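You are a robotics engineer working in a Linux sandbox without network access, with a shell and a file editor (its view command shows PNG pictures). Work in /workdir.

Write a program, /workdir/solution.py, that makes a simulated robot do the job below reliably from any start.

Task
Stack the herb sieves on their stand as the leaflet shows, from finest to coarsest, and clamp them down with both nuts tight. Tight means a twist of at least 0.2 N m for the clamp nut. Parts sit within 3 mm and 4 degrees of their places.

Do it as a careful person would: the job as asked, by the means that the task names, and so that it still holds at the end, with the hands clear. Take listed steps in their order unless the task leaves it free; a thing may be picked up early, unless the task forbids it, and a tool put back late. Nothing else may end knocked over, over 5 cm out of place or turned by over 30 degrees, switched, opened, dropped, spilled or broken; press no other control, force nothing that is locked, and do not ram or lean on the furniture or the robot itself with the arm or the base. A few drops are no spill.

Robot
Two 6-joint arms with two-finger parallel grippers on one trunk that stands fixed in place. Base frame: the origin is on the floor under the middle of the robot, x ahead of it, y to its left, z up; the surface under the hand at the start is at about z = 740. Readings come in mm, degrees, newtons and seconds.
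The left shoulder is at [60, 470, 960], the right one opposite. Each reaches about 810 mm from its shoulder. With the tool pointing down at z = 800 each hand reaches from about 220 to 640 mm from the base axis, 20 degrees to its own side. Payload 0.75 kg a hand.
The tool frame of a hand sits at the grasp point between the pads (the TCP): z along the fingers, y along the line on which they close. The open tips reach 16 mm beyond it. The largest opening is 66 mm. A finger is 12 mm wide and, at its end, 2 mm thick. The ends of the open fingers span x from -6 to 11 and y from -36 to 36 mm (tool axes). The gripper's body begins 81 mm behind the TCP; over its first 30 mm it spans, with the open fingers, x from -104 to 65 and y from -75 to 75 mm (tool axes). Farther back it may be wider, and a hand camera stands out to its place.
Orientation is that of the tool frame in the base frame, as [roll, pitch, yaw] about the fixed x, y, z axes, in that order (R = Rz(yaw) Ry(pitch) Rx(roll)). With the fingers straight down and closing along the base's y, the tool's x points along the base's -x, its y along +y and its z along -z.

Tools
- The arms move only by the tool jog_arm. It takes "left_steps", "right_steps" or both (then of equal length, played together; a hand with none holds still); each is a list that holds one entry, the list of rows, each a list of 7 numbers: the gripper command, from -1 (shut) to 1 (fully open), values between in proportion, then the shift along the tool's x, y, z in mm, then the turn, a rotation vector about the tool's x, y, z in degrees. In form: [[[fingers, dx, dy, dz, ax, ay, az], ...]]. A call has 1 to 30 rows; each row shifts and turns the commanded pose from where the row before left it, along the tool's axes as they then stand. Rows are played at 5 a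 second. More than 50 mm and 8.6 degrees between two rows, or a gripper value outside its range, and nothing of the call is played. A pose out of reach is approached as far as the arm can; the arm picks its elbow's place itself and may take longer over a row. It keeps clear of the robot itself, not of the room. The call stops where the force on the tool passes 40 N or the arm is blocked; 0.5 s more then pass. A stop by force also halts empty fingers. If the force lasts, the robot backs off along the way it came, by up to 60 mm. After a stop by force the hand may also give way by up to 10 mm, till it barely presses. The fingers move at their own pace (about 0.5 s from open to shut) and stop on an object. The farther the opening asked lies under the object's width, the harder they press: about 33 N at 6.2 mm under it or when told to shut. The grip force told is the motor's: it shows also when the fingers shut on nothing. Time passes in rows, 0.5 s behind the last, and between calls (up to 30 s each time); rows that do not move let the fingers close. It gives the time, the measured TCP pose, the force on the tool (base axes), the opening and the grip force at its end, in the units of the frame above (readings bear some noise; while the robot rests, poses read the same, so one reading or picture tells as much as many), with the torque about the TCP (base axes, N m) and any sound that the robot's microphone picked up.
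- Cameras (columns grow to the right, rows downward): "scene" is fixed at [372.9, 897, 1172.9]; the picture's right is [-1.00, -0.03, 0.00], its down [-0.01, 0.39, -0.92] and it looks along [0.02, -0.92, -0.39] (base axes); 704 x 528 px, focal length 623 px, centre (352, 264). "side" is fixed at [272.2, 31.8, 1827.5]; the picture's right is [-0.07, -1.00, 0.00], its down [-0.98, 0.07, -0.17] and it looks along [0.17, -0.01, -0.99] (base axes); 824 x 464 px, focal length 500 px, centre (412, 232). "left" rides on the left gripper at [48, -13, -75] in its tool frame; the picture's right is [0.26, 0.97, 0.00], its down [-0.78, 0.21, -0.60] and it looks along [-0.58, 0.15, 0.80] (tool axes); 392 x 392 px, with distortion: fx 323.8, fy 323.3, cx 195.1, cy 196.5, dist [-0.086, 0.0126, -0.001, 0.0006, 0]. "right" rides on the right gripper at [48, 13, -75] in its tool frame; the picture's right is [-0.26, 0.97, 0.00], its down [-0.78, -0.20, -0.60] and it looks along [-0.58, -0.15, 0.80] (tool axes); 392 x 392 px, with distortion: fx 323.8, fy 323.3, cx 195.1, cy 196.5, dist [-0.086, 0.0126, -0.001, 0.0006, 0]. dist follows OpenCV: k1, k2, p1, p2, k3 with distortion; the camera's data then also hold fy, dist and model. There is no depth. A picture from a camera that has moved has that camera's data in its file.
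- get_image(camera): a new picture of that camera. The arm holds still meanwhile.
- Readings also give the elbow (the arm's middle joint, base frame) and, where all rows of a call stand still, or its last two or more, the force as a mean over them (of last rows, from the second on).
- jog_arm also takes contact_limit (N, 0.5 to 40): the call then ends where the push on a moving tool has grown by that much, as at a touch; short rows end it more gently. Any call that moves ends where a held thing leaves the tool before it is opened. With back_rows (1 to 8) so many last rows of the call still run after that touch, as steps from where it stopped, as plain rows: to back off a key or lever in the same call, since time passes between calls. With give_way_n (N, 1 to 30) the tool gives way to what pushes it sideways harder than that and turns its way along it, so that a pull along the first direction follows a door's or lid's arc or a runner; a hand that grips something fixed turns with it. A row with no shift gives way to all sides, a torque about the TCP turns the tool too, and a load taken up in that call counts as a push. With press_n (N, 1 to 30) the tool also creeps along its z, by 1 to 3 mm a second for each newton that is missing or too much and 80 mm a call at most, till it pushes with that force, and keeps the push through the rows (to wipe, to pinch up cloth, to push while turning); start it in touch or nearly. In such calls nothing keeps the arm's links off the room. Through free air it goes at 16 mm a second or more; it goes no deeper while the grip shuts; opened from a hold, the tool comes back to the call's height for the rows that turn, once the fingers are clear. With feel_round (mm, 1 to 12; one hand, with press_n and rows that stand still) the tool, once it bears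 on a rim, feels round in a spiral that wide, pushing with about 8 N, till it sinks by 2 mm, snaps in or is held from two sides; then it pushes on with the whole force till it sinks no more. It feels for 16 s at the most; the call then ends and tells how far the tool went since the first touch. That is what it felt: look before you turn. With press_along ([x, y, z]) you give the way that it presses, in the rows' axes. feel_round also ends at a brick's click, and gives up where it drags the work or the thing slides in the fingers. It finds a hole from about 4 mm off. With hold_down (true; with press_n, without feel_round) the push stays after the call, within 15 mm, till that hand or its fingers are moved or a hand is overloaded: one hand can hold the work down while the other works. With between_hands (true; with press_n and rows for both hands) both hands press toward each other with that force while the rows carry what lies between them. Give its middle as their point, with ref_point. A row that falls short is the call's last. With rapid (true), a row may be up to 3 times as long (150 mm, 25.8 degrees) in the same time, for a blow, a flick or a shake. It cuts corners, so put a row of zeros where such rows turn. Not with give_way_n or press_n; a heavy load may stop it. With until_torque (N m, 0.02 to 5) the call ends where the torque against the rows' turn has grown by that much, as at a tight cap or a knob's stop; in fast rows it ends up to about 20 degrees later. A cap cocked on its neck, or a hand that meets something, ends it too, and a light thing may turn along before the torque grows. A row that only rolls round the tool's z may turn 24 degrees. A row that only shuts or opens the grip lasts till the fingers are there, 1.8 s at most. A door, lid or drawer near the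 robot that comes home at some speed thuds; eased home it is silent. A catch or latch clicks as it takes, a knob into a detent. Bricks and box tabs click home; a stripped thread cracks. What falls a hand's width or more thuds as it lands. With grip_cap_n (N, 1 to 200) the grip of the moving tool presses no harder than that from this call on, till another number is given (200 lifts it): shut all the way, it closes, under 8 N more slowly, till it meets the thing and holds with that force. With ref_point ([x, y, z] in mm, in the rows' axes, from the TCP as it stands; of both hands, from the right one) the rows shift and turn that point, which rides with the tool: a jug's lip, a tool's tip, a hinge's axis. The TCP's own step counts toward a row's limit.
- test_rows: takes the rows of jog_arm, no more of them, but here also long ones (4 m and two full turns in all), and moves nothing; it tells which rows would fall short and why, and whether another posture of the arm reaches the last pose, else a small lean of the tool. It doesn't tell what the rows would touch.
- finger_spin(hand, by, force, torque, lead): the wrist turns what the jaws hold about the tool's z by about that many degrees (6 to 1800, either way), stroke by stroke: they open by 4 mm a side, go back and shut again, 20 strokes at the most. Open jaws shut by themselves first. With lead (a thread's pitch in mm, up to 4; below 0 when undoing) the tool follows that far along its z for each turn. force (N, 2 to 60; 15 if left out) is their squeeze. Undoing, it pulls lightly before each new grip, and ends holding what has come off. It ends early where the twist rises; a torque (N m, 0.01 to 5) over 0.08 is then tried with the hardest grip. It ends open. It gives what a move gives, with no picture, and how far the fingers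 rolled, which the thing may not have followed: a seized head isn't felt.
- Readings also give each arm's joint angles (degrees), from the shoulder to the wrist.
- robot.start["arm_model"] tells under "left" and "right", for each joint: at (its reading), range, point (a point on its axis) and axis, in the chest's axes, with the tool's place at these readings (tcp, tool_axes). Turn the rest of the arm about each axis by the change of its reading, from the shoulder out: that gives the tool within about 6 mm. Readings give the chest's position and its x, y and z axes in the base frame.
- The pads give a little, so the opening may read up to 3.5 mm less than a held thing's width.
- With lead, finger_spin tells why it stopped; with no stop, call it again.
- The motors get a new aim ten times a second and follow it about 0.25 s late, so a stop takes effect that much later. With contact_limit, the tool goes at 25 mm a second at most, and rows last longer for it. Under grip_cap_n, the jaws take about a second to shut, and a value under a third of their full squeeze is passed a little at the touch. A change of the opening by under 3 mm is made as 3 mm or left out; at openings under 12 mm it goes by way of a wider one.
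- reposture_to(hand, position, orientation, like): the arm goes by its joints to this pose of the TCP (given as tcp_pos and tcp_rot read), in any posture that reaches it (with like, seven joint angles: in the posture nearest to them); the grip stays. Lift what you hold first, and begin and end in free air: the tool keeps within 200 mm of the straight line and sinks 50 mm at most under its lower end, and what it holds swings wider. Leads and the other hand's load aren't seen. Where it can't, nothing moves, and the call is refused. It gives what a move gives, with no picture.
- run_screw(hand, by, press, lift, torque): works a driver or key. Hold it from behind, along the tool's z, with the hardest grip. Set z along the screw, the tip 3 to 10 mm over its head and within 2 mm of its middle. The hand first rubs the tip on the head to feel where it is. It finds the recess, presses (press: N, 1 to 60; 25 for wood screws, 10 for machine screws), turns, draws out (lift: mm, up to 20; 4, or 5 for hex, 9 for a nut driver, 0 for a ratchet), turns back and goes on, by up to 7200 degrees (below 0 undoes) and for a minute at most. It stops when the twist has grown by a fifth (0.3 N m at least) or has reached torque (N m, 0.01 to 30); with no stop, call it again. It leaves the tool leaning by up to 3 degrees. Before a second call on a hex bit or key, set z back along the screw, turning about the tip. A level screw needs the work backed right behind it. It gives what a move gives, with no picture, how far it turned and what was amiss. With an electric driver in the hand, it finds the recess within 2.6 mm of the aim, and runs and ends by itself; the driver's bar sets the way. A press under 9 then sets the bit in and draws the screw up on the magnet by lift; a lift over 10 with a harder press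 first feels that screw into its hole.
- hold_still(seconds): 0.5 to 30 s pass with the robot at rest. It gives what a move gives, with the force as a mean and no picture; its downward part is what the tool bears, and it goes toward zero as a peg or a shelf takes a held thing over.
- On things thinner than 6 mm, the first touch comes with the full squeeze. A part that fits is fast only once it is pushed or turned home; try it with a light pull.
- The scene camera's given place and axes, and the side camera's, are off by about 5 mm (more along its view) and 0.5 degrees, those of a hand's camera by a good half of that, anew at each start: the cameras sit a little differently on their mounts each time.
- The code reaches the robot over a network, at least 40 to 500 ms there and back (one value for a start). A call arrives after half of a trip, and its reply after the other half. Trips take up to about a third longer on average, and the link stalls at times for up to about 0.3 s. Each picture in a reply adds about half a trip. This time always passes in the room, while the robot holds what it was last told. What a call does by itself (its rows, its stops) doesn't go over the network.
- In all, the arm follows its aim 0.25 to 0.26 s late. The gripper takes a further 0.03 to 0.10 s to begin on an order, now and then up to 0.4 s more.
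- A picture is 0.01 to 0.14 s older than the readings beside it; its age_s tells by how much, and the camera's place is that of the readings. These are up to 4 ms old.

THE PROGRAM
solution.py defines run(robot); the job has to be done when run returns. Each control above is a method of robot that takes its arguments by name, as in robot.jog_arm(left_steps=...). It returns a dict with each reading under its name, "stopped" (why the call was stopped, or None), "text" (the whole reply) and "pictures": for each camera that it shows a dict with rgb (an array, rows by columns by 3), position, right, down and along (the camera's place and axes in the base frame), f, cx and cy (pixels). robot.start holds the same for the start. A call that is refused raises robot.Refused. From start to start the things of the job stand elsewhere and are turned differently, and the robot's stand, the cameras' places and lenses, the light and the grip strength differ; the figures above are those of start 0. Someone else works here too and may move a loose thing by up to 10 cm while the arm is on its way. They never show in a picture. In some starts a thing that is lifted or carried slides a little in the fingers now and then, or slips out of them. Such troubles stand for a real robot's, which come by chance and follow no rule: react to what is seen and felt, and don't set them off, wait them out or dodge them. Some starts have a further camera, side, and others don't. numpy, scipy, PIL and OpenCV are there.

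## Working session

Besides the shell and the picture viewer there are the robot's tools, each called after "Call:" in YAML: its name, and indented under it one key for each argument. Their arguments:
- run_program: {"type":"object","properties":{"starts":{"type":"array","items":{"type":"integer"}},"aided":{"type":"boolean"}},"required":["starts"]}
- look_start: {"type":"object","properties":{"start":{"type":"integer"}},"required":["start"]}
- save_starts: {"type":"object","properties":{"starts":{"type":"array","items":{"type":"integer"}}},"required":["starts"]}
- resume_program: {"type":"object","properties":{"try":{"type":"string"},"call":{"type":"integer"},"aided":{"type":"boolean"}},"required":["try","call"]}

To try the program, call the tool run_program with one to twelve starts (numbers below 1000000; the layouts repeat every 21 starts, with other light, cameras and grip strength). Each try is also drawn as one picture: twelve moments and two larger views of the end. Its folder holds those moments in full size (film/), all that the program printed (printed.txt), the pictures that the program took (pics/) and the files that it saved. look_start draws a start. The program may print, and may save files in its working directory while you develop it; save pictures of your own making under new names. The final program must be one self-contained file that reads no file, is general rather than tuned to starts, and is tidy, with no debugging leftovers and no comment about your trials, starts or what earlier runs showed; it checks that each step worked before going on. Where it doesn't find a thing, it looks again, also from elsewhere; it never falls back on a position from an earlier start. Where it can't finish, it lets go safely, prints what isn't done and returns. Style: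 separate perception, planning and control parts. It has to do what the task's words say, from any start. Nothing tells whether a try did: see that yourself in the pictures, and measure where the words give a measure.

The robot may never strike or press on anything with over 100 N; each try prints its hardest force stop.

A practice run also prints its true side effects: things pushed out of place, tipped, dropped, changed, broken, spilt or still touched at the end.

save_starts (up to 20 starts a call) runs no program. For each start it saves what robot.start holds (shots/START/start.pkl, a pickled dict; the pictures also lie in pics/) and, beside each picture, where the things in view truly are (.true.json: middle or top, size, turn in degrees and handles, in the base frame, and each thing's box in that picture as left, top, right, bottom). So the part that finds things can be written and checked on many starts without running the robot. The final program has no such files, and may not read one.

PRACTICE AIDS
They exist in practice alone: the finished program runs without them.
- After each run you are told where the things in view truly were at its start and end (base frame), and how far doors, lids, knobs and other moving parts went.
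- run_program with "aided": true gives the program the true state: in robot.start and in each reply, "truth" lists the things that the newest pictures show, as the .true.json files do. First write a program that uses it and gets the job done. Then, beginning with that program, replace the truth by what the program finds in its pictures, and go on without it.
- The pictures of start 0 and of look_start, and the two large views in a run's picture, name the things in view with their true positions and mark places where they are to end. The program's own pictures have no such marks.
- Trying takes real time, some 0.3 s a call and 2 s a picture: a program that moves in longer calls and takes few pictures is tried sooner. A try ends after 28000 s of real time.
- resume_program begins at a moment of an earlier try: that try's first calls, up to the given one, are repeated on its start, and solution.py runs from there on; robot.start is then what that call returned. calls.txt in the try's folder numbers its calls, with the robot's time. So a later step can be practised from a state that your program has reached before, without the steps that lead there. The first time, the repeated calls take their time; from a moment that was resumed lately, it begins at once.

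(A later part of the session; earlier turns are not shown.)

View /tmp/v.png

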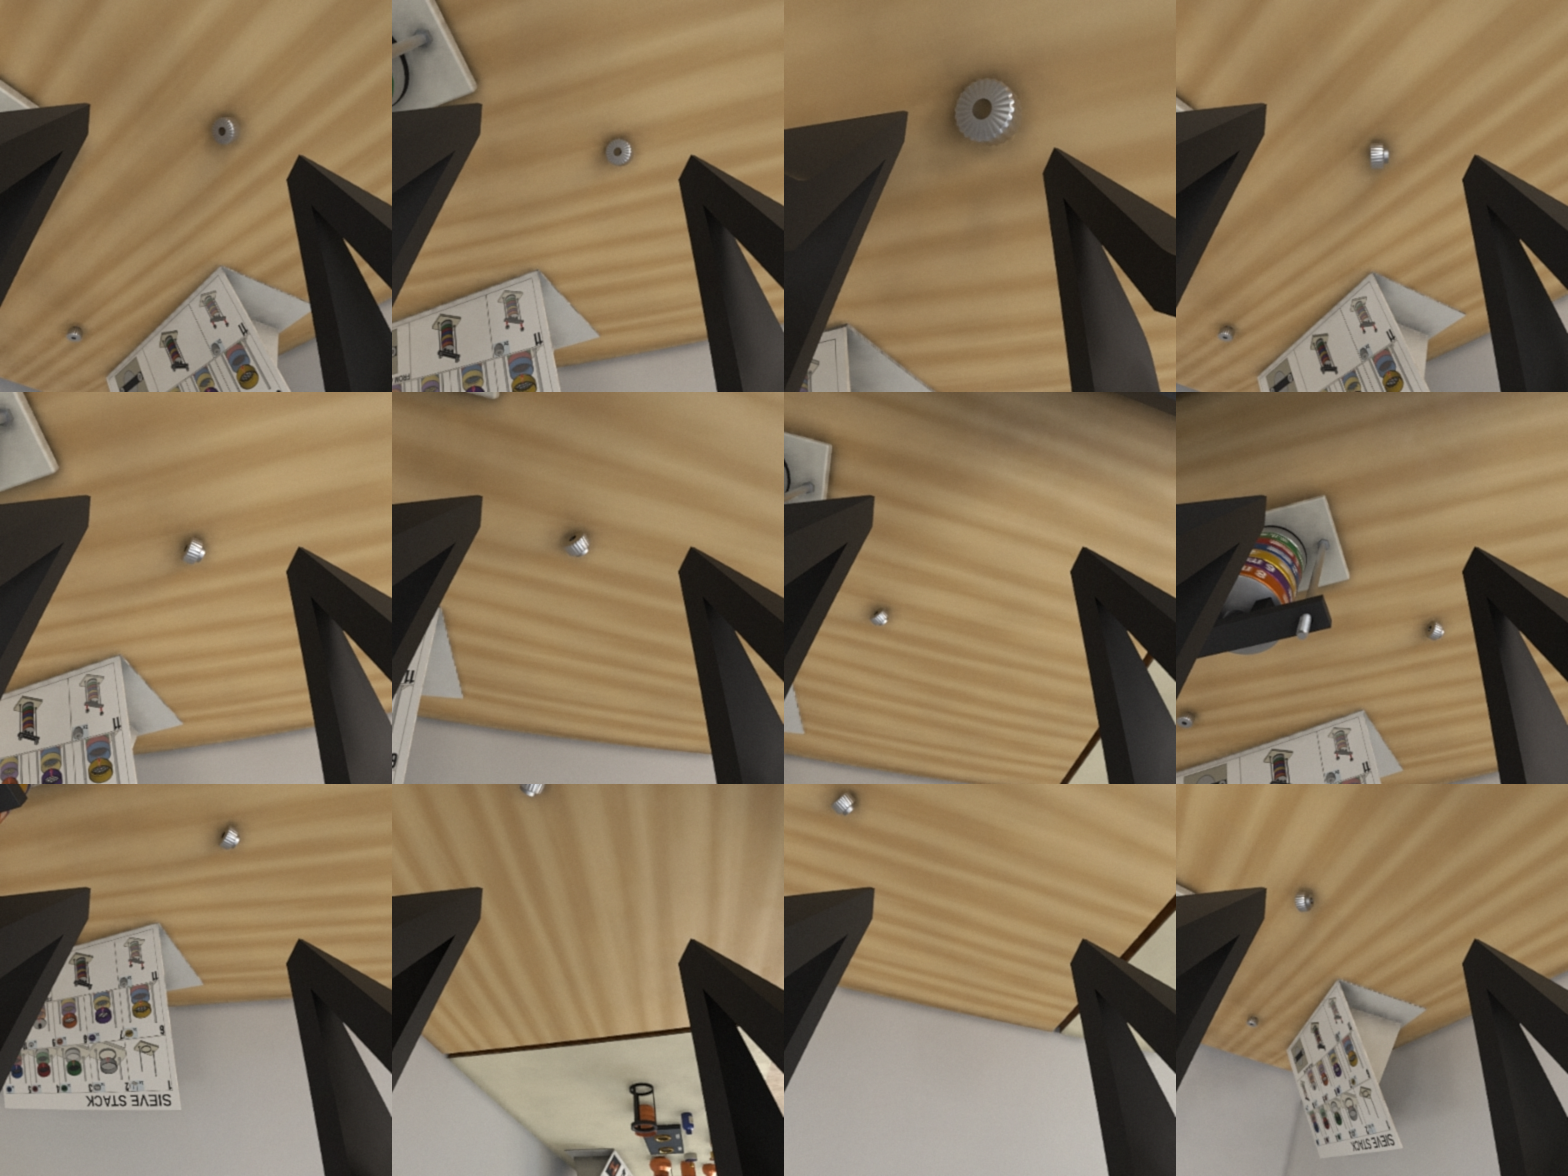

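```bash
cd /workdir; cat src/p2_plan.py
```

```text
# ---------------------------------------------------------------------------------------------
# Planning: the arm's kinematics and shape
# ---------------------------------------------------------------------------------------------

JOINT_AXES = (2, 1, 1, 0, 1, 0)
JOINT_LOW = np.array([-150.0, -60.0, 17.0, -120.0, 8.0, -165.0])
JOINT_HIGH = np.array([150.0, 69.7, 165.0, 120.0, 120.0, 165.0])
JOINT_SPARE = np.array([3.0, 0.6, 13.0, 8.0, 3.0, 8.0])  # what plans keep free for corrections
LINKS = [np.eye(4), np.eye(4),
         turn(1, ELBOW_SET) @ shift(z=UPPER_ARM) @ turn(1, -ELBOW_SET - 90), shift(x=FOREARM), np.eye(4), np.eye(4)]
FLANGE = turn(1, 90)
TOOL_DOWN = np.diag([-1.0, 1.0, -1.0, 1.0])
GAZE = unit(np.array([-0.42, 0.12, 0.9]))  # from the left camera through the gap between the open fingers


def tool_pose(place, heading, tilt):
    """The tool with its closing axis level. It points down, and by tilt outwards along heading."""
    return shift(*place) @ turn(2, heading) @ turn(1, -tilt) @ TOOL_DOWN


def joint_frames(shoulder, joints):
    frames = [shift(*shoulder)]
    for link, axis, angle in zip(LINKS, JOINT_AXES, joints):
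        frames.append(frames[-1] @ link @ turn(axis, angle))
    return frames[1:]


def forward(shoulder, joints):
    return joint_frames(shoulder, joints)[-1] @ FLANGE @ shift(z=HAND)


def backward(shoulder, tool):
    """The joints that bring the tool to a pose, with elbow and wrist bent the usual way; None if too far."""
    wrist = tool[:3, 3] - HAND * tool[:3, 2] - shoulder
    distance = np.linalg.norm(wrist)
    if not 60 < distance < UPPER_ARM + FOREARM - 0.5:
        return None
    at_shoulder = math.degrees(math.acos((UPPER_ARM ** 2 + distance ** 2 - FOREARM ** 2) / (2 * UPPER_ARM * distance)))
    at_elbow = math.degrees(math.acos((UPPER_ARM ** 2 + FOREARM ** 2 - distance ** 2) / (2 * UPPER_ARM * FOREARM)))
    swing = bearing(wrist)
    lift = math.degrees(math.acos(wrist[2] / distance)) - at_shoulder - ELBOW_SET
    bend = 180 - at_elbow + ELBOW_SET
    rest = (turn(2, swing) @ turn(1, lift + bend - 90)).T @ tool @ FLANGE.T
    return np.array([swing, lift, bend, bearing([-rest[2, 0], rest[1, 0]]),
                     math.degrees(math.acos(np.clip(rest[0, 0], -1, 1))), bearing([rest[0, 2], rest[0, 1]])])


def finger_balls(opening):
    """Balls (x, y, z, radius) that fill the fingers, in the tool's frame."""
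    balls = []
    for z in (13.5, 8, 1, -8, -19, -32, -46, -58):
        front, back, thickness = finger_section(z)
        radius = min(thickness / 2, 14.0)
        balls += [(x, side * (opening / 2 + radius), z, radius + 0.5)
                  for x in (front + radius, back - radius) for side in (1, -1)]
    return np.array(balls)


def body_balls(side):
    """Balls that fill the rest of the hand: the rail, both cameras and the wrist."""
    balls = [(x, y, -83, 18) for x in (-8, 8) for y in range(-60, 61, 20)]
    balls += [(x, y, -98, 13) for x in (-25, 25) for y in (-30, 0, 30)]
    balls += [(53, -13 * side, -80, 17), (32, -8 * side, -88, 10), (-50, 0, -128, 18), (-8, 0, -120, 35)]
    balls += [(-5, 0, -160, 43), (0, 0, -200, 43)] + [(x, y, z, 23) for x, z in ((-100, -118), (-78, -126)) for y in (-8, 8)]
    return np.array(balls, float)


def part_balls(kind):
    """Balls that fill a carried part, in its own frame."""
    if kind == "nut":
        return np.array([(0, 0, 9, 13.0)])
    if kind in BEAMS:
        height, feet = (25, [(0, 11)]) if kind == "bar" else (12, [(16, 12), (-16, 12)])  # those may point either way
        beam = [(x, 0, height) for x in range(-68, 69, 17)]
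        return np.array([(*middle, 12.0) for middle in beam + [(x, *foot) for x in (-FOOT_OFFSET, FOOT_OFFSET) for foot in feet]])
    return np.c_[circle(RING_RADIUS - 12, 12.0, 12)[0], np.full(12, 13.0)]


def moved_balls(matrix, balls):
    return np.c_[transform(matrix, balls[:, :3]), balls[:, 3]]


class Kinematics:
    """One arm's true geometry: the nominal one with the errors that the calibration finds."""

    def __init__(self, side, chest, mount):
        self.side, self.nominal_shoulder = side, chest + SHOULDER * [1, side, 1]
        self.base = Slack(20, 10, 10, 0, 0, 0)
        self.zeros = [Slack(0, 0, 0, *np.eye(3)[axis] * spread) for axis, spread in zip(JOINT_AXES, (1, 0.7, 0.7, 4, 4, 4))]
        self.mount = [Slack(2.5, 2.5, 2.5, 0.3, 0.3, 0.3), mount]
        self.body = body_balls(side)

    def slacks(self):
        return [self.base, *self.zeros, self.mount[0]]

    def shoulder(self):
        return self.nominal_shoulder + self.base.value[:3]

    def offsets(self):
        return np.array([zero.value[3 + axis] for zero, axis in zip(self.zeros, JOINT_AXES)])

    def chain(self, read_joints, read_tool, play):
        """The chain to the tool for one reading. Play is the slack that the calibration leaves in that posture."""
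        chain = [shift(*self.nominal_shoulder), self.base]
        for link, axis, angle, zero in zip(LINKS, JOINT_AXES, read_joints, self.zeros):
            chain += [link @ turn(axis, angle), zero]
        finer = inverse(forward(self.nominal_shoulder, read_joints)) @ read_tool
        return chain + [FLANGE, play, shift(z=HAND) @ finer]

    def tool(self, joints):
        return forward(self.shoulder(), joints)

    def solve(self, tool, spare=0.0):
        """The true joints for a tool pose, or None where they would come within spare of their limits."""
        joints = backward(self.shoulder(), tool)
        if joints is None:
            return None
        read = joints - self.offsets()
        return joints if (read > JOINT_LOW + spare).all() and (read < JOINT_HIGH - spare).all() else None

    def nearest(self, tool):
        """The true joints for a tool pose, drawn in a little if it is just out of reach."""
        inward = unit(self.shoulder() - transform(tool, (0, 0, -HAND)))
        for back in range(16):
            joints = self.solve(shift(*inward * back) @ tool)
            if joints is not None:
                return joints
        raise Failure("an arm cannot reach far enough")

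    def balls(self, joints, opening, load=None):
        """The balls of the fingers with their load (balls in the tool's frame), and those of the hand and arm."""
        frames = joint_frames(self.shoulder(), joints)
        tool = frames[-1] @ FLANGE @ shift(z=HAND)
        shoulder, elbow, wrist = (frames[k][:3, 3] for k in (1, 2, 3))
        limbs = [(*(wrist + (elbow - wrist) * t), 44 if t < 0.4 else 34) for t in np.linspace(0.15, 1, 7)]
        limbs += [(*(elbow + (shoulder - elbow) * t), 34) for t in (0.15, 0.3, 0.45, 0.6)]
        fingers = finger_balls(opening) if load is None else np.vstack([finger_balls(opening), load])
        return moved_balls(tool, fingers), np.vstack([moved_balls(tool, self.body), limbs])

    def gazing(self, target, distance, heading, tilt):
        """The tool pose from which the hand's camera sees a point between the fingers."""
        tool = tool_pose((0, 0, 0), heading, tilt)
        ahead = compose(self.mount)[:3, 3] + GAZE * [1, self.side, 1] * distance
        return shift(*(target - transform(tool, ahead))) @ tool


# ---------------------------------------------------------------------------------------------
# Planning: what stands in the way, and paths round it
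# ---------------------------------------------------------------------------------------------

CELL = 10.0
GRID = np.stack(np.meshgrid(np.arange(150, 1000, CELL), np.arange(-900, 900, CELL), indexing="ij"), -1)
PLATFORM_FRONT, PLATFORM_DROP = 195.0, 122.0  # the robot's platform, from the base axis and under the shoulders
OPEN_GROUND = 430.0  # nothing tall stands nearer to the robot than this
TALL, LEAN = 280.0, 0.35  # the leaflet's height, and how far at least it leans back for each mm of that


def cell_of(places):
    cells = np.round((np.asarray(places)[..., :2] - GRID[0, 0]) / CELL).astype(int)
    return tuple(np.moveaxis(np.clip(cells, 0, np.array(GRID.shape[:2]) - 1), -1, 0))


class Thing:
    def __init__(self, kind, place):
        self.kind, self.place = kind, place
        self.aim = shift(z=LEVELS[kind]) if kind in (*STACK_ORDER, "bar") else None  # its pose on the stand, to be
        self.seat, self.lost = None, False  # and that pose once it is there
        self.failed = collections.Counter()  # how often each arm and grip has failed to bring it there

    def on_table(self):
        return self.place[2, 3] < TABLE + SKIRT_HEIGHT

    def posts(self):
        """Upright cylinders (x, y, radius, top) that cover the thing."""
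        if self.kind in BEAMS:
            posts = [(x, 0, 15, BAR_TOP) for x in range(-70, 71, 14)]
            posts += [(x, 15, 15, BAR_WIDTH) for x in (-FOOT_OFFSET, FOOT_OFFSET) if self.kind == "fallen bar"]
        elif self.kind == "stand":
            posts = [(x, y, 26, PLATE_TOP + 2) for x in range(-57, 58, 19) for y in (-30, 30)]
            posts += [(side * x, y, radius, PLATE_TOP + 2)
                      for x, y, radius in ((57, 0, 26), (73, 46, 11), (73, -46, 11)) for side in (1, -1)]
            posts += [(0, 0, SEAT_RADIUS, SEAT_TOP)] + [(x, 0, ROD_RADIUS, ROD_TOP) for x in (-ROD_OFFSET, ROD_OFFSET)]
        elif self.kind == "lid":
            posts = [(0, 0, RING_RADIUS, LID_TOP), (0, 0, KNOB_RADIUS, KNOB_TOP)]
        else:
            posts = [(0, 0, NUT_RADIUS, NUT_HEIGHT) if self.kind == "nut" else (0, 0, RING_RADIUS, RING_HEIGHT)]
        posts = np.array(posts, float)
        return np.c_[transform(level(self.place), posts[:, :3] * [1, 1, 0])[:, :2], posts[:, 2], posts[:, 3] + self.place[2, 3]]


def posts_of(things):
    return np.vstack([thing.posts() for thing in things] + [[(-1e4, 0, 1, 0)]])


def gap_to_posts(balls, posts):
    aside = np.hypot(balls[:, None, 0] - posts[:, 0], balls[:, None, 1] - posts[:, 1]) - posts[:, 2]
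    above = balls[:, None, 2] - posts[:, 3]
    return (np.where((aside > 0) & (above > 0), np.hypot(aside, above), np.maximum(aside, above)) - balls[:, None, 3]).min()


def gap_between(balls, others):
    return (np.linalg.norm(balls[:, None, :3] - others[:, :3], axis=2) - balls[:, None, 3] - others[:, 3]).min()


class World:
    """The things found so far, and which of the table is known to be clear."""

    def __init__(self):
        self.things = []
        self.to_edge, self.to_tall = 0 * GRID[..., 0], OPEN_GROUND - GRID[..., 0]  # distances over the grid
        self.keep_clear = []  # where the stand is to pass

    def one(self, kind):
        return next((thing for thing in self.things if thing.kind == kind), None)

    def stack(self):
        """The things on the stand, from the top down."""
        return sorted((thing for thing in self.things if thing.seat is not None), key=lambda thing: -thing.seat[2, 3])

    def loose(self):
        """The parts that are not on the stand yet."""
        return [thing for thing in self.things if thing.kind != "stand" and thing.seat is None]

    def place_stand(self, place):
        self.one("stand").place = level(place)
        for thing in self.stack():
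            thing.place = level(place) @ thing.seat

    def with_stand_at(self, place, ready_for=None):
        """The world as it will be with the stand at another place, and maybe stacked up to where one part goes."""
        later = copy.copy(self)
        later.things = [thing if thing is ready_for else copy.copy(thing) for thing in self.things]
        for thing in later.loose():
            if ready_for and thing.aim[2, 3] < ready_for.aim[2, 3]:
                thing.seat = thing.aim
        later.place_stand(place)
        return later

    def map_table(self, views):
        """Takes for table what was seen as wood or lies by a known thing. The rest may be tall, like the leaflet."""
        floor = np.dstack([GRID, np.full(GRID.shape[:2], TABLE)])
        clear = np.zeros(GRID.shape[:2], bool)
        for view in views:
            clear |= view.sees(floor) & (sample(cv2.blur(view.map("wood"), (5, 5)), view.pixels(floor)) > 0.7)
        for x, y, radius, _ in posts_of(self.things):
            clear |= np.hypot(GRID[..., 0] - x, GRID[..., 1] - y) < radius + 15
        unknown = ndimage.binary_opening(np.pad(~clear, 4, constant_values=True), np.ones((7, 7)))[4:-4, 4:-4]
        self.to_edge = ndimage.distance_transform_edt(~unknown) * CELL
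        tall = unknown & (GRID[..., 0] > OPEN_GROUND)
        self.to_tall = (ndimage.distance_transform_edt(~tall) - ndimage.distance_transform_edt(tall)) * CELL

    def room(self, without):
        """Over the grid, how far it is to the nearest thing or to the table's edge."""
        posts = posts_of([thing for thing in self.things + self.keep_clear if thing is not without])
        room = (np.linalg.norm(GRID[:, :, None] - posts[:, :2], axis=3) - posts[:, 2]).min(2)
        return np.minimum(room, np.minimum(self.to_edge - CELL, GRID[..., 0] - PLATFORM_FRONT - 30))


class Space:
    """The room that one arm has: the world and the other arm, less the things that its fingers are to touch."""

    def __init__(self, world, model, others, opening, load=None, touching=None, carried=None):
        self.world, self.model, self.others, self.opening, self.load = world, model, others, opening, load
        things = [thing for thing in world.things if thing is not carried]
        self.posts = posts_of(things)
        rods = self.posts[self.posts[:, 2] == ROD_RADIUS]
        self.finger_posts = np.vstack([posts_of([thing for thing in things if thing not in (touching or ())]), rods])
        self.touches_table = touching is not None

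    def gap(self, joints, loaded=True):
        """The least distance of the arm from anything."""
        fingers, body = self.model.balls(joints, self.opening, self.load if loaded else None)
        balls = np.vstack([fingers, body])
        low = body if self.touches_table else balls
        platform = np.maximum(balls[:, 0] - PLATFORM_FRONT, balls[:, 2] - self.model.nominal_shoulder[2] + PLATFORM_DROP)
        heights = balls[:, 2:3] - TABLE
        tall = np.maximum(self.world.to_tall[cell_of(balls[:, :2] - heights * [LEAN, 0])], heights[:, 0] - TALL)
        gaps = [gap_to_posts(fingers, self.finger_posts), gap_to_posts(body, self.posts), (low[:, 2] - low[:, 3]).min() - TABLE,
                (np.minimum(platform - 10, tall) - balls[:, 3]).min()]
        if self.others is not None:
            gaps.append(gap_between(balls, self.others) - 15)
        return min(gaps)

    def cost(self, tools, least=4.0):
        """How awkward a series of tool poses is; infinite if one is out of reach or too near to something.

        At the first pose the load is where it belongs, and may touch.
        """
        postures = [self.model.solve(tool, JOINT_SPARE) for tool in tools]
        if any(joints is None for joints in postures):
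            return math.inf
        gap = math.inf
        for joints in postures:
            gap = min(gap, self.gap(joints, loaded=joints is not postures[0]))
< truncated lines 295-337 >
....model.tool(joints)
            inward = unit((self.model.shoulder() - tool[:3, 3]) * [1, 1, 0])
            ways = inward, [-1, 0, 0], [0, self.model.side, 0]
            for way, back, up in itertools.product(ways, (0, 60, 150), (0, 40, 100, 180, 270)):
                posture = self.model.solve(shift(*np.multiply(way, back)) @ shift(z=up) @ tool)
                if posture is not None and (back or (up and way is inward)) and self.gap(posture) > 10:
                    postures.append(posture)
        return postures


# ---------------------------------------------------------------------------------------------
# Planning: grips
# ---------------------------------------------------------------------------------------------

GRASPS = {  # height of the fingertips, the part's top, the gripped width and the opening to come with
    "ring": (12.0, RING_HEIGHT, RING_RADIUS - RING_BORE, 22.0),
    "lid": (LID_TOP + 3.5, KNOB_TOP, 2 * KNOB_RADIUS, 42.0),
    "bar": (BEAM_BOTTOM - 4, BAR_TOP, BAR_WIDTH, 46.0),
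    "fallen bar": (9.0, BAR_WIDTH, BAR_TOP - BEAM_BOTTOM, 34.0),
    "nut": (5.0, NUT_HEIGHT, 2 * NUT_RADIUS, 46.0)}
TILTS = (0, 10, 20, 28, 35, 41, 46, 51, 56)
LIFT = 50.0
UPWARD = [(0, 0, 22, 0), (0, 0, LIFT, 0)]
ENTRIES = {"bar": ROD_TOP - LEVELS["bar"] - BEAM_BOTTOM, "nut": ROD_TOP - LEVELS["nut"]}  # how far they slide down the rods
AWKWARD = 4.5  # a move that costs more is worth a change of hands
BAR_YAWS = [90, 45, 135, 0]
UPRIGHT = shift(0, (BEAM_BOTTOM + BAR_TOP) / 2, BAR_WIDTH / 2) @ turn(0, 90)  # the bar's frame in that of the fallen bar
WITHDRAWN = shift(z=-60)  # a hand before or after it holds what the other one holds


class Grip:
    """How a hand holds a kind of part. The side tells which wall of a ring is pinched, or puts a bar's grip off its middle."""

    def __init__(self, kind, tilt, side):
        self.kind, self.tilt, self.side = kind, tilt, side
        floor, top, self.width, self.opening = GRASPS.get(kind, GRASPS["ring"])
        tool = tool_pose((0, 0, 0), 0, tilt)
        z = np.linspace(FINGER_TIP, -30, 47)
        edges = transform(tool, np.vstack([np.c_[x, 0 * z, z] for x in finger_section(z)[:2]]))
        lowest = edges[edges[:, 2].argmin()]
        patch = edges[edges[:, 2] < lowest[2] + top - floor, 0]
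        if kind in GRASPS:
            ahead, aside = (lowest[0] - 2) * ramp(tilt, 0, 30) + side * BAR_LENGTH / 5, 0
        else:
            ahead, aside = (patch.min() + patch.max()) / 2, side * (RING_RADIUS + RING_BORE) / 2
        self.tool = shift(-ahead, -aside, floor - lowest[2]) @ tool
        self.cost = (tilt / 60) ** 2 + 1.5 * side * (kind == "bar")

    def at(self, place, heading):
        """The tool's pose on a part that stands at a place."""
        return level(place, place[2, 3]) @ turn(2, heading - yaw_of(place)) @ self.tool

    def load(self):
        return moved_balls(inverse(self.tool), part_balls(self.kind))

    def headings(self, model, place):
        if self.kind in BEAMS:
            return [yaw_of(place), yaw_of(place) + 180]
        if self.kind == "nut" and place[2, 3] > TABLE + BAR_TOP:  # the other hand is to look between the fingers
            return [bearing(model.shoulder() * [1, -1, 1] - place[:3, 3])]
        return bearing(place[:3, 3] - model.shoulder()) + np.arange(-72, 73, 8)

    def best(self, space, place, way):
        """The least awkward heading at a place, as (cost, tool pose). The way holds the steps off that pose."""
        tools = [self.at(place, heading) for heading in self.headings(space.model, place)]
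        options = [(space.cost([tool] + [off(tool, step) for step in way]), tool) for tool in tools]
        return min(options, key=lambda option: option[0])

    def way_down(self):
        """The way to a part on the table. It begins where the hand's camera sees all of the part."""
        return UPWARD + [(0, 0, LIFT, 0.9 * self.tilt)]


def grips_for(kind, mounting):
    """A nut is mounted from straight above, so that the wrist can turn it, and the bar by its middle.

    A fallen bar is taken beyond one of its feet.
    """
    tilts = (0,) if kind == "nut" and mounting else TILTS
    sides = {"lid": (0,), "bar": (0,) if mounting else (0, 1), "fallen bar": (1.65,), "nut": (0,)}.get(kind, (1, -1))
    return [Grip(kind, tilt, side) for tilt in tilts for side in sides]


def off(tool, step):
    """A tool pose after a step: a shift in base axes, and a way back against its heading."""
    x, y, z, back = step
    return shift(x - back * tool[1, 1], y + back * tool[0, 1], z) @ tool


def way_in(kind, stand):
    """The steps off its seat that a part passes. The round parts come in between the rods, the others over them."""
    if kind in CLAMP:
        return [(0, 0, ENTRIES[kind] + up, 0) for up in (13, 32)]
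    (x, y, _), up = stand[:3, 1] * -np.sign(stand[0, 1]), max(30, 120 - LEVELS[kind])
    return [(0, 0, 22, 0), (50 * x, 50 * y, 11 + up / 2, 0), (100 * x, 100 * y, up, 0)]


class Move:
    """A plan to take a part from where it stands to a place: the arm, its grip and the tool's pose at both ends."""

    def __init__(self, cost, arm=None, grip=None, pick=None, drop=None, way=()):
        self.cost, self.arm, self.grip, self.pick, self.drop, self.way = cost, arm, grip, pick, drop, way

    def waypoints(self):
        return [off(self.drop, step) for step in self.way]

    def balls(self):
        """The room that the arm takes up at the drop and on its way there."""
        model, postures = self.arm.model, [self.arm.model.solve(tool) for tool in [self.drop] + self.waypoints()]
        return np.vstack([balls for joints in postures for balls in model.balls(joints, self.grip.opening, self.grip.load())])


def picks(world, arms, thing, mounting=False):
    """The beginnings of all moves: each arm and grip that can take a thing where it is."""
    under = [thing] + ([] if thing.on_table() else world.stack() + [world.one("stand")])
    for arm, grip in itertools.product(arms, grips_for(thing.kind, mounting)):
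        cost, pick = grip.best(Space(world, arm.model, None, grip.opening, touching=under), thing.place, grip.way_down())
        if cost < math.inf:
            yield Move(cost + grip.cost + 0.7 * thing.failed[arm.name, grip.tilt, grip.side], arm, grip, pick)


def plan_move(world, arms, thing, place, way, onto=()):
    """The easiest way to take a thing to a place with one grip. Its cost is infinite if there is none."""
    moves = list(picks(world, arms, thing, mounting=bool(onto)))
    for move in moves:
        space = Space(world, move.arm.model, None, move.grip.opening, move.grip.load(), touching=onto, carried=thing)
        cost, move.drop = move.grip.best(space, place, way)
        move.cost, move.way = move.cost + cost, way
    return min(moves + [Move(math.inf)], key=lambda move: move.cost)


def plan_mounting(world, arms, thing):
    stand = world.one("stand")
    return plan_move(world, arms, thing, stand.place @ thing.aim, way_in(thing.kind, stand.place), world.stack() + [stand])


def free_places(world, thing, near, yaws):
    """Places on the table where a thing can stand, some way apart, the nearest to a point first."""
    room, places = world.room(without=thing), []
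    for yaw in yaws:
        posts = Thing(thing.kind, standing(0, 0, yaw=yaw)).posts()
        spots, chosen = GRID[np.all([room[cell_of(GRID + (x, y))] > radius + 20 for x, y, radius, _ in posts], axis=0)], []
        for spot in spots[np.argsort(np.linalg.norm(spots - near, axis=1))]:
            if len(chosen) < 30 and all(math.dist(spot, other) > 45 for other in chosen):
                chosen.append(spot)
        places += [standing(*spot, yaw=yaw) for spot in chosen]
    return sorted(places, key=lambda place: math.dist(place[:2, 3], near))


def plan_spot(space, thing, grip, tool):
    """The nearest place where a held thing can be stood on the table."""
    yaws = [yaw_of(tool @ inverse(grip.tool))] + BAR_YAWS * (thing.kind in BEAMS)
    for place in free_places(space.world, thing, tool[:2, 3], yaws):
        if grip.best(space, place, UPWARD)[0] < AWKWARD:
            return place
    raise Failure(f"there is no room to set the {thing.kind} down")


def handy_spot(world, thing):
    """About where a thing should stand to be mounted: beside the stand, and a nut on the side of its rod."""
    target = world.one("stand").place @ thing.aim
    return np.array([400.0, 200 * np.sign((target if thing.kind == "nut" else thing.place)[1, 3])])


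def trouble(world, arms, thing):
    """How hard it is to mount a thing from where it stands. If no hand can, that grows with the way still to go."""
    return min(plan_mounting(world, arms, thing).cost, 4 * AWKWARD + math.dist(thing.place[:2, 3], handy_spot(world, thing)) / 10)


def plan_relay(world, later, arms, thing):
    """A move to a free spot from which a thing will later be easier to mount, or None if none is worth it."""
    here, best = thing.place, None
    limit = math.inf if in_the_way(world, thing) else trouble(later, arms, thing)
    for near in (handy_spot(later, thing), STATION):  # about the middle it can change hands
        for place in free_places(world, thing, near, BAR_YAWS if thing.kind == "bar" else [0]):
            if limit < AWKWARD:
                break
            thing.place = place
            onward = trouble(later, arms, thing) + 1
            thing.place = here
            move = plan_move(world, arms, thing, place, UPWARD) if onward < limit else None
            if move and move.cost + onward < limit:
                best, limit = move, move.cost + onward
        if limit < 4 * AWKWARD:
            break
    return best


def meetings():
    """Poses of the fallen bar in the air between the arms, rolled part of the way onto its feet."""
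    places = itertools.product((330, 420, 510), (-170, 0, 170), (860, 940, 1020), range(0, 360, 30))
    return [standing(*place) @ turn(0, -roll) for place in places for roll in (25, 45, 65)]


def plan_handover(world, arms, thing):
    """How one hand passes the fallen bar to the other, which faces it and takes the bar from its top. Gives both moves."""
    grips = grips_for("bar", mounting=False)
    for giving in sorted(picks(world, arms, thing), key=lambda move: move.cost):
        giver, taker, holding = giving.arm, arms[giving.arm is arms[0]], inverse(thing.place) @ giving.pick
        facing = UPRIGHT @ turn(2, yaw_of(holding @ TOOL_DOWN) + 180)
        space = Space(world, giver.model, None, giving.grip.opening, giving.grip.load(), carried=thing)
        taking = Move(math.inf)
        for place in meetings():
            drop = place @ holding
            cost = space.cost([drop, drop, drop @ WITHDRAWN], least=20.0) + (place[2, 3] - TABLE) / 200
            if cost < taking.cost:
                others = np.vstack(giver.model.balls(giver.model.solve(drop), giving.grip.opening))
                room = Space(world, taker.model, others, grips[0].opening, carried=thing)
                for grip in grips:
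                    pick = place @ facing @ grip.tool
                    total = cost + grip.cost + room.cost([pick, pick @ WITHDRAWN])
                    if total < taking.cost:
                        giving.drop, taking = drop, Move(total, taker, grip, pick)
        if taking.cost < math.inf:
            return giving, taking
    raise Failure("the hands cannot stand the fallen bar up")


# ---------------------------------------------------------------------------------------------
# Planning: hands on the rods
# ---------------------------------------------------------------------------------------------

STATION = (375.0, 0.0)  # here each hand reaches the top of its own rod from straight above
ROD_OPENING, ROD_WAY = 28.0, (0, 0, 0, 55)
ROD_GRIPS = ((70, 55), (70, 60), (85, 50), (85, 55), (85, 62), (85, 70), (105, 50), (105, 70))  # height and tilt


def own_rod(arm, stand):
    """The foot of the rod on an arm's side, in the stand's frame."""
    return shift(x=ROD_OFFSET * arm.model.side * np.sign(stand[1, 0]))


def plan_rod_grip(world, arm, places):
    """The tool's pose in the stand's frame that best holds the arm's own rod at all these places of the stand, or None."""
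    stand, pads = world.one("stand").place, shift(-PAD_MIDDLE, 0, -6)
    grips = [own_rod(arm, stand) @ tool_pose((0, 0, height), -heading * arm.model.side - yaw_of(stand), tilt) @ pads
             for height, tilt in ROD_GRIPS for heading in range(35, 111, 5)]
    costs = np.array([grip[2, 3] / 50 for grip in grips])
    for place in places:
        later = world.with_stand_at(place)
        space = Space(later, arm.model, None, ROD_OPENING, touching=[thing for thing in later.stack() if thing.kind in CLAMP])
        for index in np.flatnonzero(costs < math.inf):
            costs[index] += space.cost([place @ grips[index], off(place @ grips[index], ROD_WAY)])
    return grips[costs.argmin()] if costs.min() < math.inf else None


def track(start, goal, count=8):
    """The places that the stand passes on its way over the table."""
    return [between(start, goal, t) for t in np.linspace(0, 1, count)]


def plan_haul(world, arms, goal):
    """The farthest place on the way to a goal that the stand can be drawn to without a change of grips, and those grips."""
    start = world.one("stand").place
    for place in track(start, goal, 5)[:0:-1]:
        grips = {arm: plan_rod_grip(world, arm, track(start, place, 3)) for arm in arms}
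        if all(grip is not None for grip in grips.values()):
            return place, grips
    raise Failure("the hands cannot get at the rods")


def stand_between(grips, before):
    """Where the stand is, judged by the hands that hold its rods with these grips."""
    left, right = (transform(arm.tool() @ inverse(grip) @ own_rod(arm, before), (0, 0, grip[2, 3]))
                   for arm, grip in grips.items())
    return standing(*(left + right)[:2] / 2, yaw=yaw_of(before) + wrap(bearing(left - right) - yaw_of(before), 180))


def over_nut(place, heading, centre=0.0):
    """The tool's pose that takes a nut on its rod deep between the fingers, so far along the pads."""
    return tool_pose(transform(place, (0, 0, FINGER_TIP + 2.5)), heading, 0) @ shift(-centre)


def in_the_way(world, thing):
    mine, posts = thing.posts(), posts_of(world.keep_clear)
    return (np.linalg.norm(mine[:, None, :2] - posts[:, :2], axis=2) - mine[:, None, 2] - posts[:, 2]).min() < 10


def plan_gaze(space, target, distance, tilts, swings=range(-60, 61, 15)):
    """The easiest tool pose from which the hand's camera sees a point, or None. Swings are off the arm's own line."""
    ahead = bearing(target - space.model.shoulder())
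    tools = [space.model.gazing(target, distance, ahead + swing * space.model.side, tilt) for swing in swings for tilt in tilts]
    costs = [space.cost([tool], least=20.0) for tool in tools]
    return tools[int(np.argmin(costs))] if min(costs) < math.inf else None
```

```bash
cd /workdir; sed -n 1,330p src/p1_see.py
```

```text
# ---------------------------------------------------------------------------------------------
# Perception: colours, outlines and the fit of outlines to pictures
# ---------------------------------------------------------------------------------------------

WOOD_FROM_GREY = np.array([0.18, -0.35])  # log(R/G) and log(B/G) of the table, less those of grey
PAINTS = {  # hue, its half range and the least saturation, in the same log colour plane
    "red": (-9, 22, 0.55), "orange": (-55, 14, 0.75), "yellow": (-84, 12, 0.68),
    "green": (-140, 35, 0.3), "blue": (140, 35, 0.28), "purple": (52, 35, 0.28)}
GAMMA = 2.2


def log_colour(rgb):
    logs = np.log(cv2.GaussianBlur(rgb.astype(np.float32), (0, 0), 0.9) + 4)
    return logs[..., 0] - logs[..., 1], logs[..., 2] - logs[..., 1], logs.max(-1)


def wood_colour(views):
    """The commonest colour of the table right in front of the robot. It gives the colour cast of these views' camera."""
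    floor = np.array(list(itertools.product(range(280, 560, 4), range(-260, 261, 4), [TABLE])))
    reds, blues = np.arange(0.06, 0.44, 0.01), np.arange(-0.68, -0.24, 0.01)
    counts = 0
    for view in views:
        red, blue, light = sample(np.dstack(log_colour(view.rgb)), view.pixels(floor)[view.sees(floor)]).T
        lit = light > math.log(50)
        counts = counts + np.histogram2d(red[lit], blue[lit], [reds, blues])[0]
    i, j = np.unravel_index(ndimage.gaussian_filter(counts, 1.5).argmax(), counts.shape)
    return np.array([reds[i], blues[j]]) + 0.005


def sample(image, pixels):
    """Bilinear samples of an image at an array of pixel places."""
    flat = np.clip(pixels, -1e4, 1e4).astype(np.float32).reshape(-1, 2)
    count = len(flat)
    flat = np.vstack([flat, np.zeros((512 - count % 512, 2), np.float32)]).reshape(-1, 512, 2)
    values = cv2.remap(image, flat, None, cv2.INTER_LINEAR, borderMode=cv2.BORDER_REPLICATE)
    return values.reshape((-1,) + image.shape[2:])[:count].reshape(pixels.shape[:-1] + image.shape[2:])


class Slack:
    """A small unknown correction of a pose (shift, rotation vector), with the spread expected of each part."""

    def __init__(self, *spread):
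        self.spread = np.array(spread, float)
        self.value = np.zeros(6)


def matrix_of(link):
    return nudge(link.value) if isinstance(link, Slack) else link


def compose(chain):
    """The pose at the end of a chain of fixed poses and slacks."""
    matrix = np.eye(4)
    for link in chain:
        matrix = matrix @ matrix_of(link)
    return matrix


class View:
    """One picture, with its lens, the chain that leads to its camera and its colour classes."""

    def __init__(self, picture, wood, hand, mount, opening):
        self.rgb, self.hand, self.chain, self.opening = picture["rgb"], hand, hand + mount, opening
        self.focal = np.array([picture["f"], picture.get("fy", picture["f"])])
        self.centre = np.array([picture["cx"], picture["cy"]])
        self.distortion = np.array(picture.get("dist", np.zeros(5)), float)
        self.size = np.array(self.rgb.shape[1::-1])
        red, blue, self.light = log_colour(self.rgb)
        self.red, self.blue = red - wood[0] + WOOD_FROM_GREY[0], blue - wood[1] + WOOD_FROM_GREY[1]
        on_wood = np.hypot(red - wood[0], blue - wood[1]) < 0.1
        self.light -= np.median(self.light[on_wood]) if on_wood.sum() > 500 else math.log(150)
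        self.linear = cv2.GaussianBlur((self.rgb.astype(np.float32) / 255) ** GAMMA, (0, 0), 0.6)
        self.maps = {}
        self.hidden = np.zeros(self.rgb.shape[:2], np.float32)
        self.hidden = self.behind(*(transform(compose(hand), finger_hull(opening, side)) for side in (1, -1))).hidden

    def behind(self, *hulls):
        """The same view, less what lies behind the convex hull of each set of points."""
        view = copy.copy(self)
        view.hidden = self.hidden.copy()
        for points in hulls:
            points = transform(inverse(compose(self.chain)), points)
            if (points[:, 2] > 12).any():
                corners = cv2.convexHull(np.round(self.project(points[points[:, 2] > 12])).astype(np.int32))
                cv2.polylines(cv2.fillConvexPoly(view.hidden, corners, 1.0), [corners], True, 1.0, 2)
        return view

    def map(self, name):
        """How well each pixel fits a colour class, from 0 to 1."""
        if name not in self.maps:
            saturation, lit = np.hypot(self.red, self.blue), ramp(self.light, -1.15, -0.75)
            if name == "dark":
                fits = (1 - lit) * ramp(saturation, 0.55, 0.35)
            elif name == "slate":  # the bar, which is darker than wood in shade but for a sheen on its top
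                sheen = ramp(self.light, -0.5, -0.72) * ramp(saturation, 0.27, 0.15)
                fits = np.maximum(self.map("dark") * (1 - self.map("wood")), sheen)
            elif name == "grey":
                fits = lit * ramp(saturation, 0.27, 0.15)
            elif name == "wood":
                off = np.hypot(self.red - 0.2, (self.blue + 0.39) * 0.7)
                fits = ramp(off, 0.2, 0.11) * ramp(self.light, -1.5, -1.1)
            else:
                hue, width, least = PAINTS[name]
                off = np.abs(wrap(np.degrees(np.arctan2(self.blue, self.red)) - hue))
                fits = ramp(off, width + 4, width - 4) * ramp(saturation, least - 0.1, least + 0.1)
                fits = fits * ramp(self.light, -2.4, -1.9)
            self.maps[name] = fits.astype(np.float32)
        return self.maps[name]

    def project(self, points):
        """The pixels of points given in the camera's frame."""
        depth = np.maximum(points[..., 2], 1.0)
        x, y = points[..., 0] / depth, points[..., 1] / depth
        k1, k2, p1, p2, k3 = self.distortion
        r2 = np.minimum(x * x + y * y, 2.0)
        gain = 1 + r2 * (k1 + r2 * (k2 + r2 * k3))
        bent = [x * gain + 2 * p1 * x * y + p2 * (r2 + 2 * x * x), y * gain + p1 * (r2 + 2 * y * y) + 2 * p2 * x * y]
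        return np.stack(bent, -1) * self.focal + self.centre

    def pixels(self, points):
        """The pixels of points given in the base frame."""
        return self.project(transform(inverse(compose(self.chain)), points))

    def on_level(self, pixels, z):
        """Where the rays of pixels meet a level plane."""
        lens = np.array([[self.focal[0], 0, self.centre[0]], [0, self.focal[1], self.centre[1]], [0, 0, 1]])
        flat = cv2.undistortPoints(np.asarray(pixels, float).reshape(-1, 1, 2), lens, self.distortion)[:, 0]
        camera = compose(self.chain)
        rays = np.c_[flat, np.ones(len(flat))] @ camera[:3, :3].T
        return camera[:3, 3] + rays * (z - camera[2, 3]) / np.minimum(rays[:, 2:], -1e-3)

    def shows(self, pixels):
        return ((pixels > 2) & (pixels < self.size - 3)).all(-1) & (sample(self.hidden, pixels) < 0.5)

    def sees(self, points):
        """Which of these points, given in the base frame, are in view."""
        return (transform(inverse(compose(self.chain)), points)[..., 2] > 50) & self.shows(self.pixels(points))


# A shape is a list of functions. Each takes the camera's place in the thing's frame and gives the points,
# tangents and outward directions of a piece of the outline, and the colour class just inside it (None: any).


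def circle(radius, z, count):
    angles = (np.arange(count) + 0.5) * 2 * math.pi / count
    out = np.c_[np.cos(angles), np.sin(angles), np.zeros(count)]
    return out * radius + [0, 0, z], np.c_[-out[:, 1], out[:, 0], out[:, 2]], out


def segment(start, end, out, step=4.0):
    start, end = np.array(start, float), np.array(end, float)
    count = max(2, int(np.linalg.norm(end - start) / step))
    points = start + (end - start) * ((np.arange(count) + 0.5) / count)[:, None]
    return points, np.tile(unit(end - start), (count, 1)), np.tile(np.array(out, float), (count, 1))


def joined(pieces, colour):
    pieces = pieces or [(np.zeros((0, 3)),) * 3]
    return tuple(np.vstack(arrays) for arrays in zip(*pieces)) + (colour,)


def line(start, end, out, colour, step=4.0):
    return lambda eye: segment(start, end, out, step) + (colour,)


def disc(radius, z, colour, count=72, at=(0, 0), hole=False):
    points, tangents, out = circle(radius, z, count)
    return lambda eye: (points + [*at, 0], tangents, -out if hole else out, colour)


def turned(rings, colour, count=72):
    """The round edges of a turned thing that lie on its silhouette. Rings are (radius, z)."""
    def piece(eye):
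        pieces = []
        for radius, z in rings:
            points, tangents, out = circle(radius, z, count)
            across = unit(np.cross(tangents, points - eye))
            across *= np.sign((across * out).sum(1))[:, None]
            outermost = np.ones(count, bool)
            for other_radius, other_z in rings:
                outermost &= (across * out).sum(1) * (other_radius - radius) + across[:, 2] * (other_z - z) < 1e-6
            pieces.append((points[outermost], tangents[outermost], across[outermost]))
        return joined(pieces, colour)
    return piece


def flanks(radius, low, high, colour, at=(0, 0), step=2.5):
    """The two straight sides of an upright cylinder."""
    def piece(eye):
        towards = eye[:2] - at
        if np.linalg.norm(towards) < radius * 1.05:
            return joined([], colour)
        half = math.degrees(math.acos(radius / np.linalg.norm(towards)))
        outs = [turn(2, bearing(towards) + side * half)[:3, 0] for side in (1, -1)]
        return joined([segment(out * radius + [*at, low], out * radius + [*at, high], out, step) for out in outs], colour)
    return piece


def block(length, width, low, high, colour):
    """The edges of a box that lie on its silhouette."""
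    middle, half, axes = np.array([0, 0, (low + high) / 2]), np.array([length, width, high - low]) / 2, np.eye(3)

    def piece(eye):
        pieces, towards = [], eye - middle
        for i, a, b in itertools.product(range(3), (-1, 1), (-1, 1)):
            j, k = (i + 1) % 3, (i + 2) % 3
            if (a * towards[j] > half[j]) != (b * towards[k] > half[k]):
                centre, along = middle + a * half[j] * axes[j] + b * half[k] * axes[k], (half[i] - 1) * axes[i]
                pieces.append(segment(centre - along, centre + along, a * axes[j] + b * axes[k]))
        return joined(pieces, colour)
    return piece


def near_arc(radius, z, colour, hole=False, within=math.inf):
    """The half of a round edge that faces the camera, if that is within a distance."""
    points, tangents, out = circle(radius, z, 96)

    def piece(eye):
        facing = (((eye - points) * out).sum(1) > 0) & (np.linalg.norm(eye) < within)
        return points[facing], tangents[facing], out[facing] * (-1 if hole else 1), colour
    return piece


def seam(colour):
    """Where a part meets the ring under it, known by that ring's colour. A sieve's own is broken up there by its label."""
    def piece(eye):
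        points, tangents, _, _ = near_arc(RING_RADIUS, SKIRT_HEIGHT, None)(eye)
        return points, tangents, np.tile([0.0, 0.0, 1.0], (len(points), 1)), colour
    return piece


WALL = [(RING_RADIUS - RIM_BEVEL, RING_HEIGHT), (RING_RADIUS, RING_HEIGHT - RIM_BEVEL), (RING_RADIUS, SKIRT_HEIGHT)]
SKIRT = [(SKIRT_RADIUS, SKIRT_BEVEL), (SKIRT_RADIUS - SKIRT_BEVEL, 0)]
COVER = [(RING_RADIUS, LID_EDGE), (RING_RADIUS, SKIRT_HEIGHT)]
KNURL = [(COLLAR_RADIUS, 0), (NUT_RADIUS, KNURL_BOTTOM), (NUT_RADIUS, KNURL_TOP), (NUT_RADIUS - 0.9, NUT_HEIGHT)]
KNOB = turned([(KNOB_RADIUS - 1.2, LID_TOP + 0.8), (KNOB_RADIUS, KNOB_TOP - 2.5), (KNOB_RADIUS - 2.5, KNOB_TOP)], "dark", 24)
PLATE = block(PLATE_LENGTH, PLATE_WIDTH, PLATE_BOTTOM, PLATE_TOP, "grey")
SEAT = turned([(SEAT_RADIUS, PLATE_TOP), (SEAT_RADIUS, SEAT_TOP)], "dark")
SHAFT = [flanks(ROD_RADIUS, PLATE_TOP + 10, LEVELS["bar"] + BEAM_BOTTOM, None, step=4.0)]
THREAD = [flanks(ROD_RADIUS, LEVELS["bar"] + BAR_TOP, ROD_TOP - 2, None, step=2.0)]


def ring_outline(colour, skirt):
    return [turned(WALL + skirt, colour, 96), flanks(RING_RADIUS, SKIRT_HEIGHT + 1, RING_HEIGHT - 1, colour, step=1.5)]


def ring_edges(colour, skirt):
    """All the edges of a sieve or the pan that show from near by."""
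    rim = [near_arc(RING_BORE, RING_HEIGHT, colour, hole=True), near_arc(*WALL[0], None, within=140)]
    return ring_outline(colour, skirt) + rim


def lid_edges(skirt):
    return [turned(COVER + skirt, None, 96), near_arc(*COVER[0], None, within=140), KNOB]


SHAPES = {  # the outlines by which things are found on the table
    **{colour: ring_outline(colour, SKIRT) for colour in SIEVES},
    "pan": [disc(RING_RADIUS, RING_HEIGHT, "grey")],
    "lid": [disc(RING_RADIUS, LID_EDGE, "grey"), KNOB],
    **{kind: [block(BAR_LENGTH, *beam, "slate")] for kind, beam in BEAMS.items()},
    "nut": [disc(NUT_RADIUS, KNURL_TOP, "grey", 36)],
    "stand": [PLATE, SEAT]}
DETAILS = {  # the edges by which they are measured from near by
    **SHAPES, **{colour: ring_edges(colour, SKIRT) for colour in SIEVES}, "pan": ring_edges(None, SKIRT), "lid": lid_edges(SKIRT),
    "bar": [block(BAR_LENGTH, *BEAMS["bar"], None)]
           + [disc(BAR_BORE, BAR_TOP, None, 16, (x, 0), hole=True) for x in (ROD_OFFSET, -ROD_OFFSET)],
    "fallen bar": [block(BAR_LENGTH, *BEAMS["fallen bar"], None)],
    "nut": [turned(KNURL, None, 48), flanks(NUT_RADIUS, KNURL_BOTTOM, KNURL_TOP, None, step=1.5),
            near_arc(NUT_RADIUS, KNURL_TOP, "grey"), disc(NUT_BORE, NUT_HEIGHT, None, 36, hole=True)]}
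NESTED = {  # those that are left of them in the stack
    **DETAILS, **{colour: ring_edges(colour, []) for colour in SIEVES}, "pan": ring_edges(None, []), "lid": lid_edges([])}
SEATED = {**NESTED, **{kind: NESTED[kind] + [seam(under)] for under, kind in zip(SIEVES, STACK_ORDER[2:])}}


def finger_section(z):
    """A finger's front edge, back edge (tool x) and thickness at a place along the tool."""
    return -2.4 - 0.35 * (FINGER_TIP - z), 7.2 + 0.21 * (FINGER_TIP - z), 3.0 + 0.41 * (FINGER_TIP - z)


def finger_hull(opening, side):
    """Points that enclose one finger, with a little margin, in the tool's frame."""
    z = np.linspace(FINGER_TIP + 0.7, -58.0, 16)
    front, back, thickness = finger_section(z)
    return np.vstack([np.c_[x, side * (opening / 2 + y) + 0 * z, z]
                      for x in (front - 0.8, back + 0.8) for y in (-0.7, thickness + 3)])


def finger_shape(opening):
    """The two long edges of each finger that the hand's own camera sees against the table."""
    edges = [((-3.3, 0.45, 13.4), (-18.5, 4.6, -30.2), (-1, -1, 0)), ((7.8, 6.6, 12.8), (17.2, 24.9, -32.0), (1, 1, 0))]
    aside = np.array([0, opening / 2, 0])
    return [line((start + aside) * mirror, (end + aside) * mirror, out * mirror, "finger", 2.0)
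            for start, end, out in edges for mirror in np.array([[1, 1, 1], [1, -1, 1]])]


class Sighting:
    """A shape at the end of a chain, as one view shows it."""

    def __init__(self, view, shape, chain):
        self.view, self.shape, self.chain = view, shape, chain
        self.points, self.expected = np.zeros((0, 3)), 0

    def in_camera(self):
        return inverse(compose(self.view.chain)) @ compose(self.chain)

    def outline(self):
        """Each piece's points, their pixels and the outward directions in the picture, and its colour class."""
        relative, view = self.in_camera(), self.view
        eye = inverse(relative)[:3, 3]
        for piece in self.shape:
            points, tangents, out, colour = piece(eye)
            across = unit(np.cross(tangents, points - eye))
            across *= np.sign((across * out).sum(1))[:, None]
            pixels, ahead, beside = (view.project(transform(relative, points + 0.1 * d)) for d in (0, tangents, across))
            normals = unit((ahead - pixels)[:, ::-1] * [-1, 1])
            normals *= np.sign((normals * (beside - pixels)).sum(1))[:, None]
            front = transform(relative, points)[:, 2] > 15
            yield points[front], pixels[front], normals[front], colour

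    def corners(self):
        """The outline's points in the base frame."""
        return transform(compose(self.chain), np.vstack([piece[0] for piece in self.outline()]))

    def probe(self, width):
        """Looks across the outline, up to width pixels each way, for edges with the right colour inside.

        Gives the points' pixels, and for each point and offset the exact offset, quality and contrast of an edge there.
        """
        view, pieces = self.view, []
```

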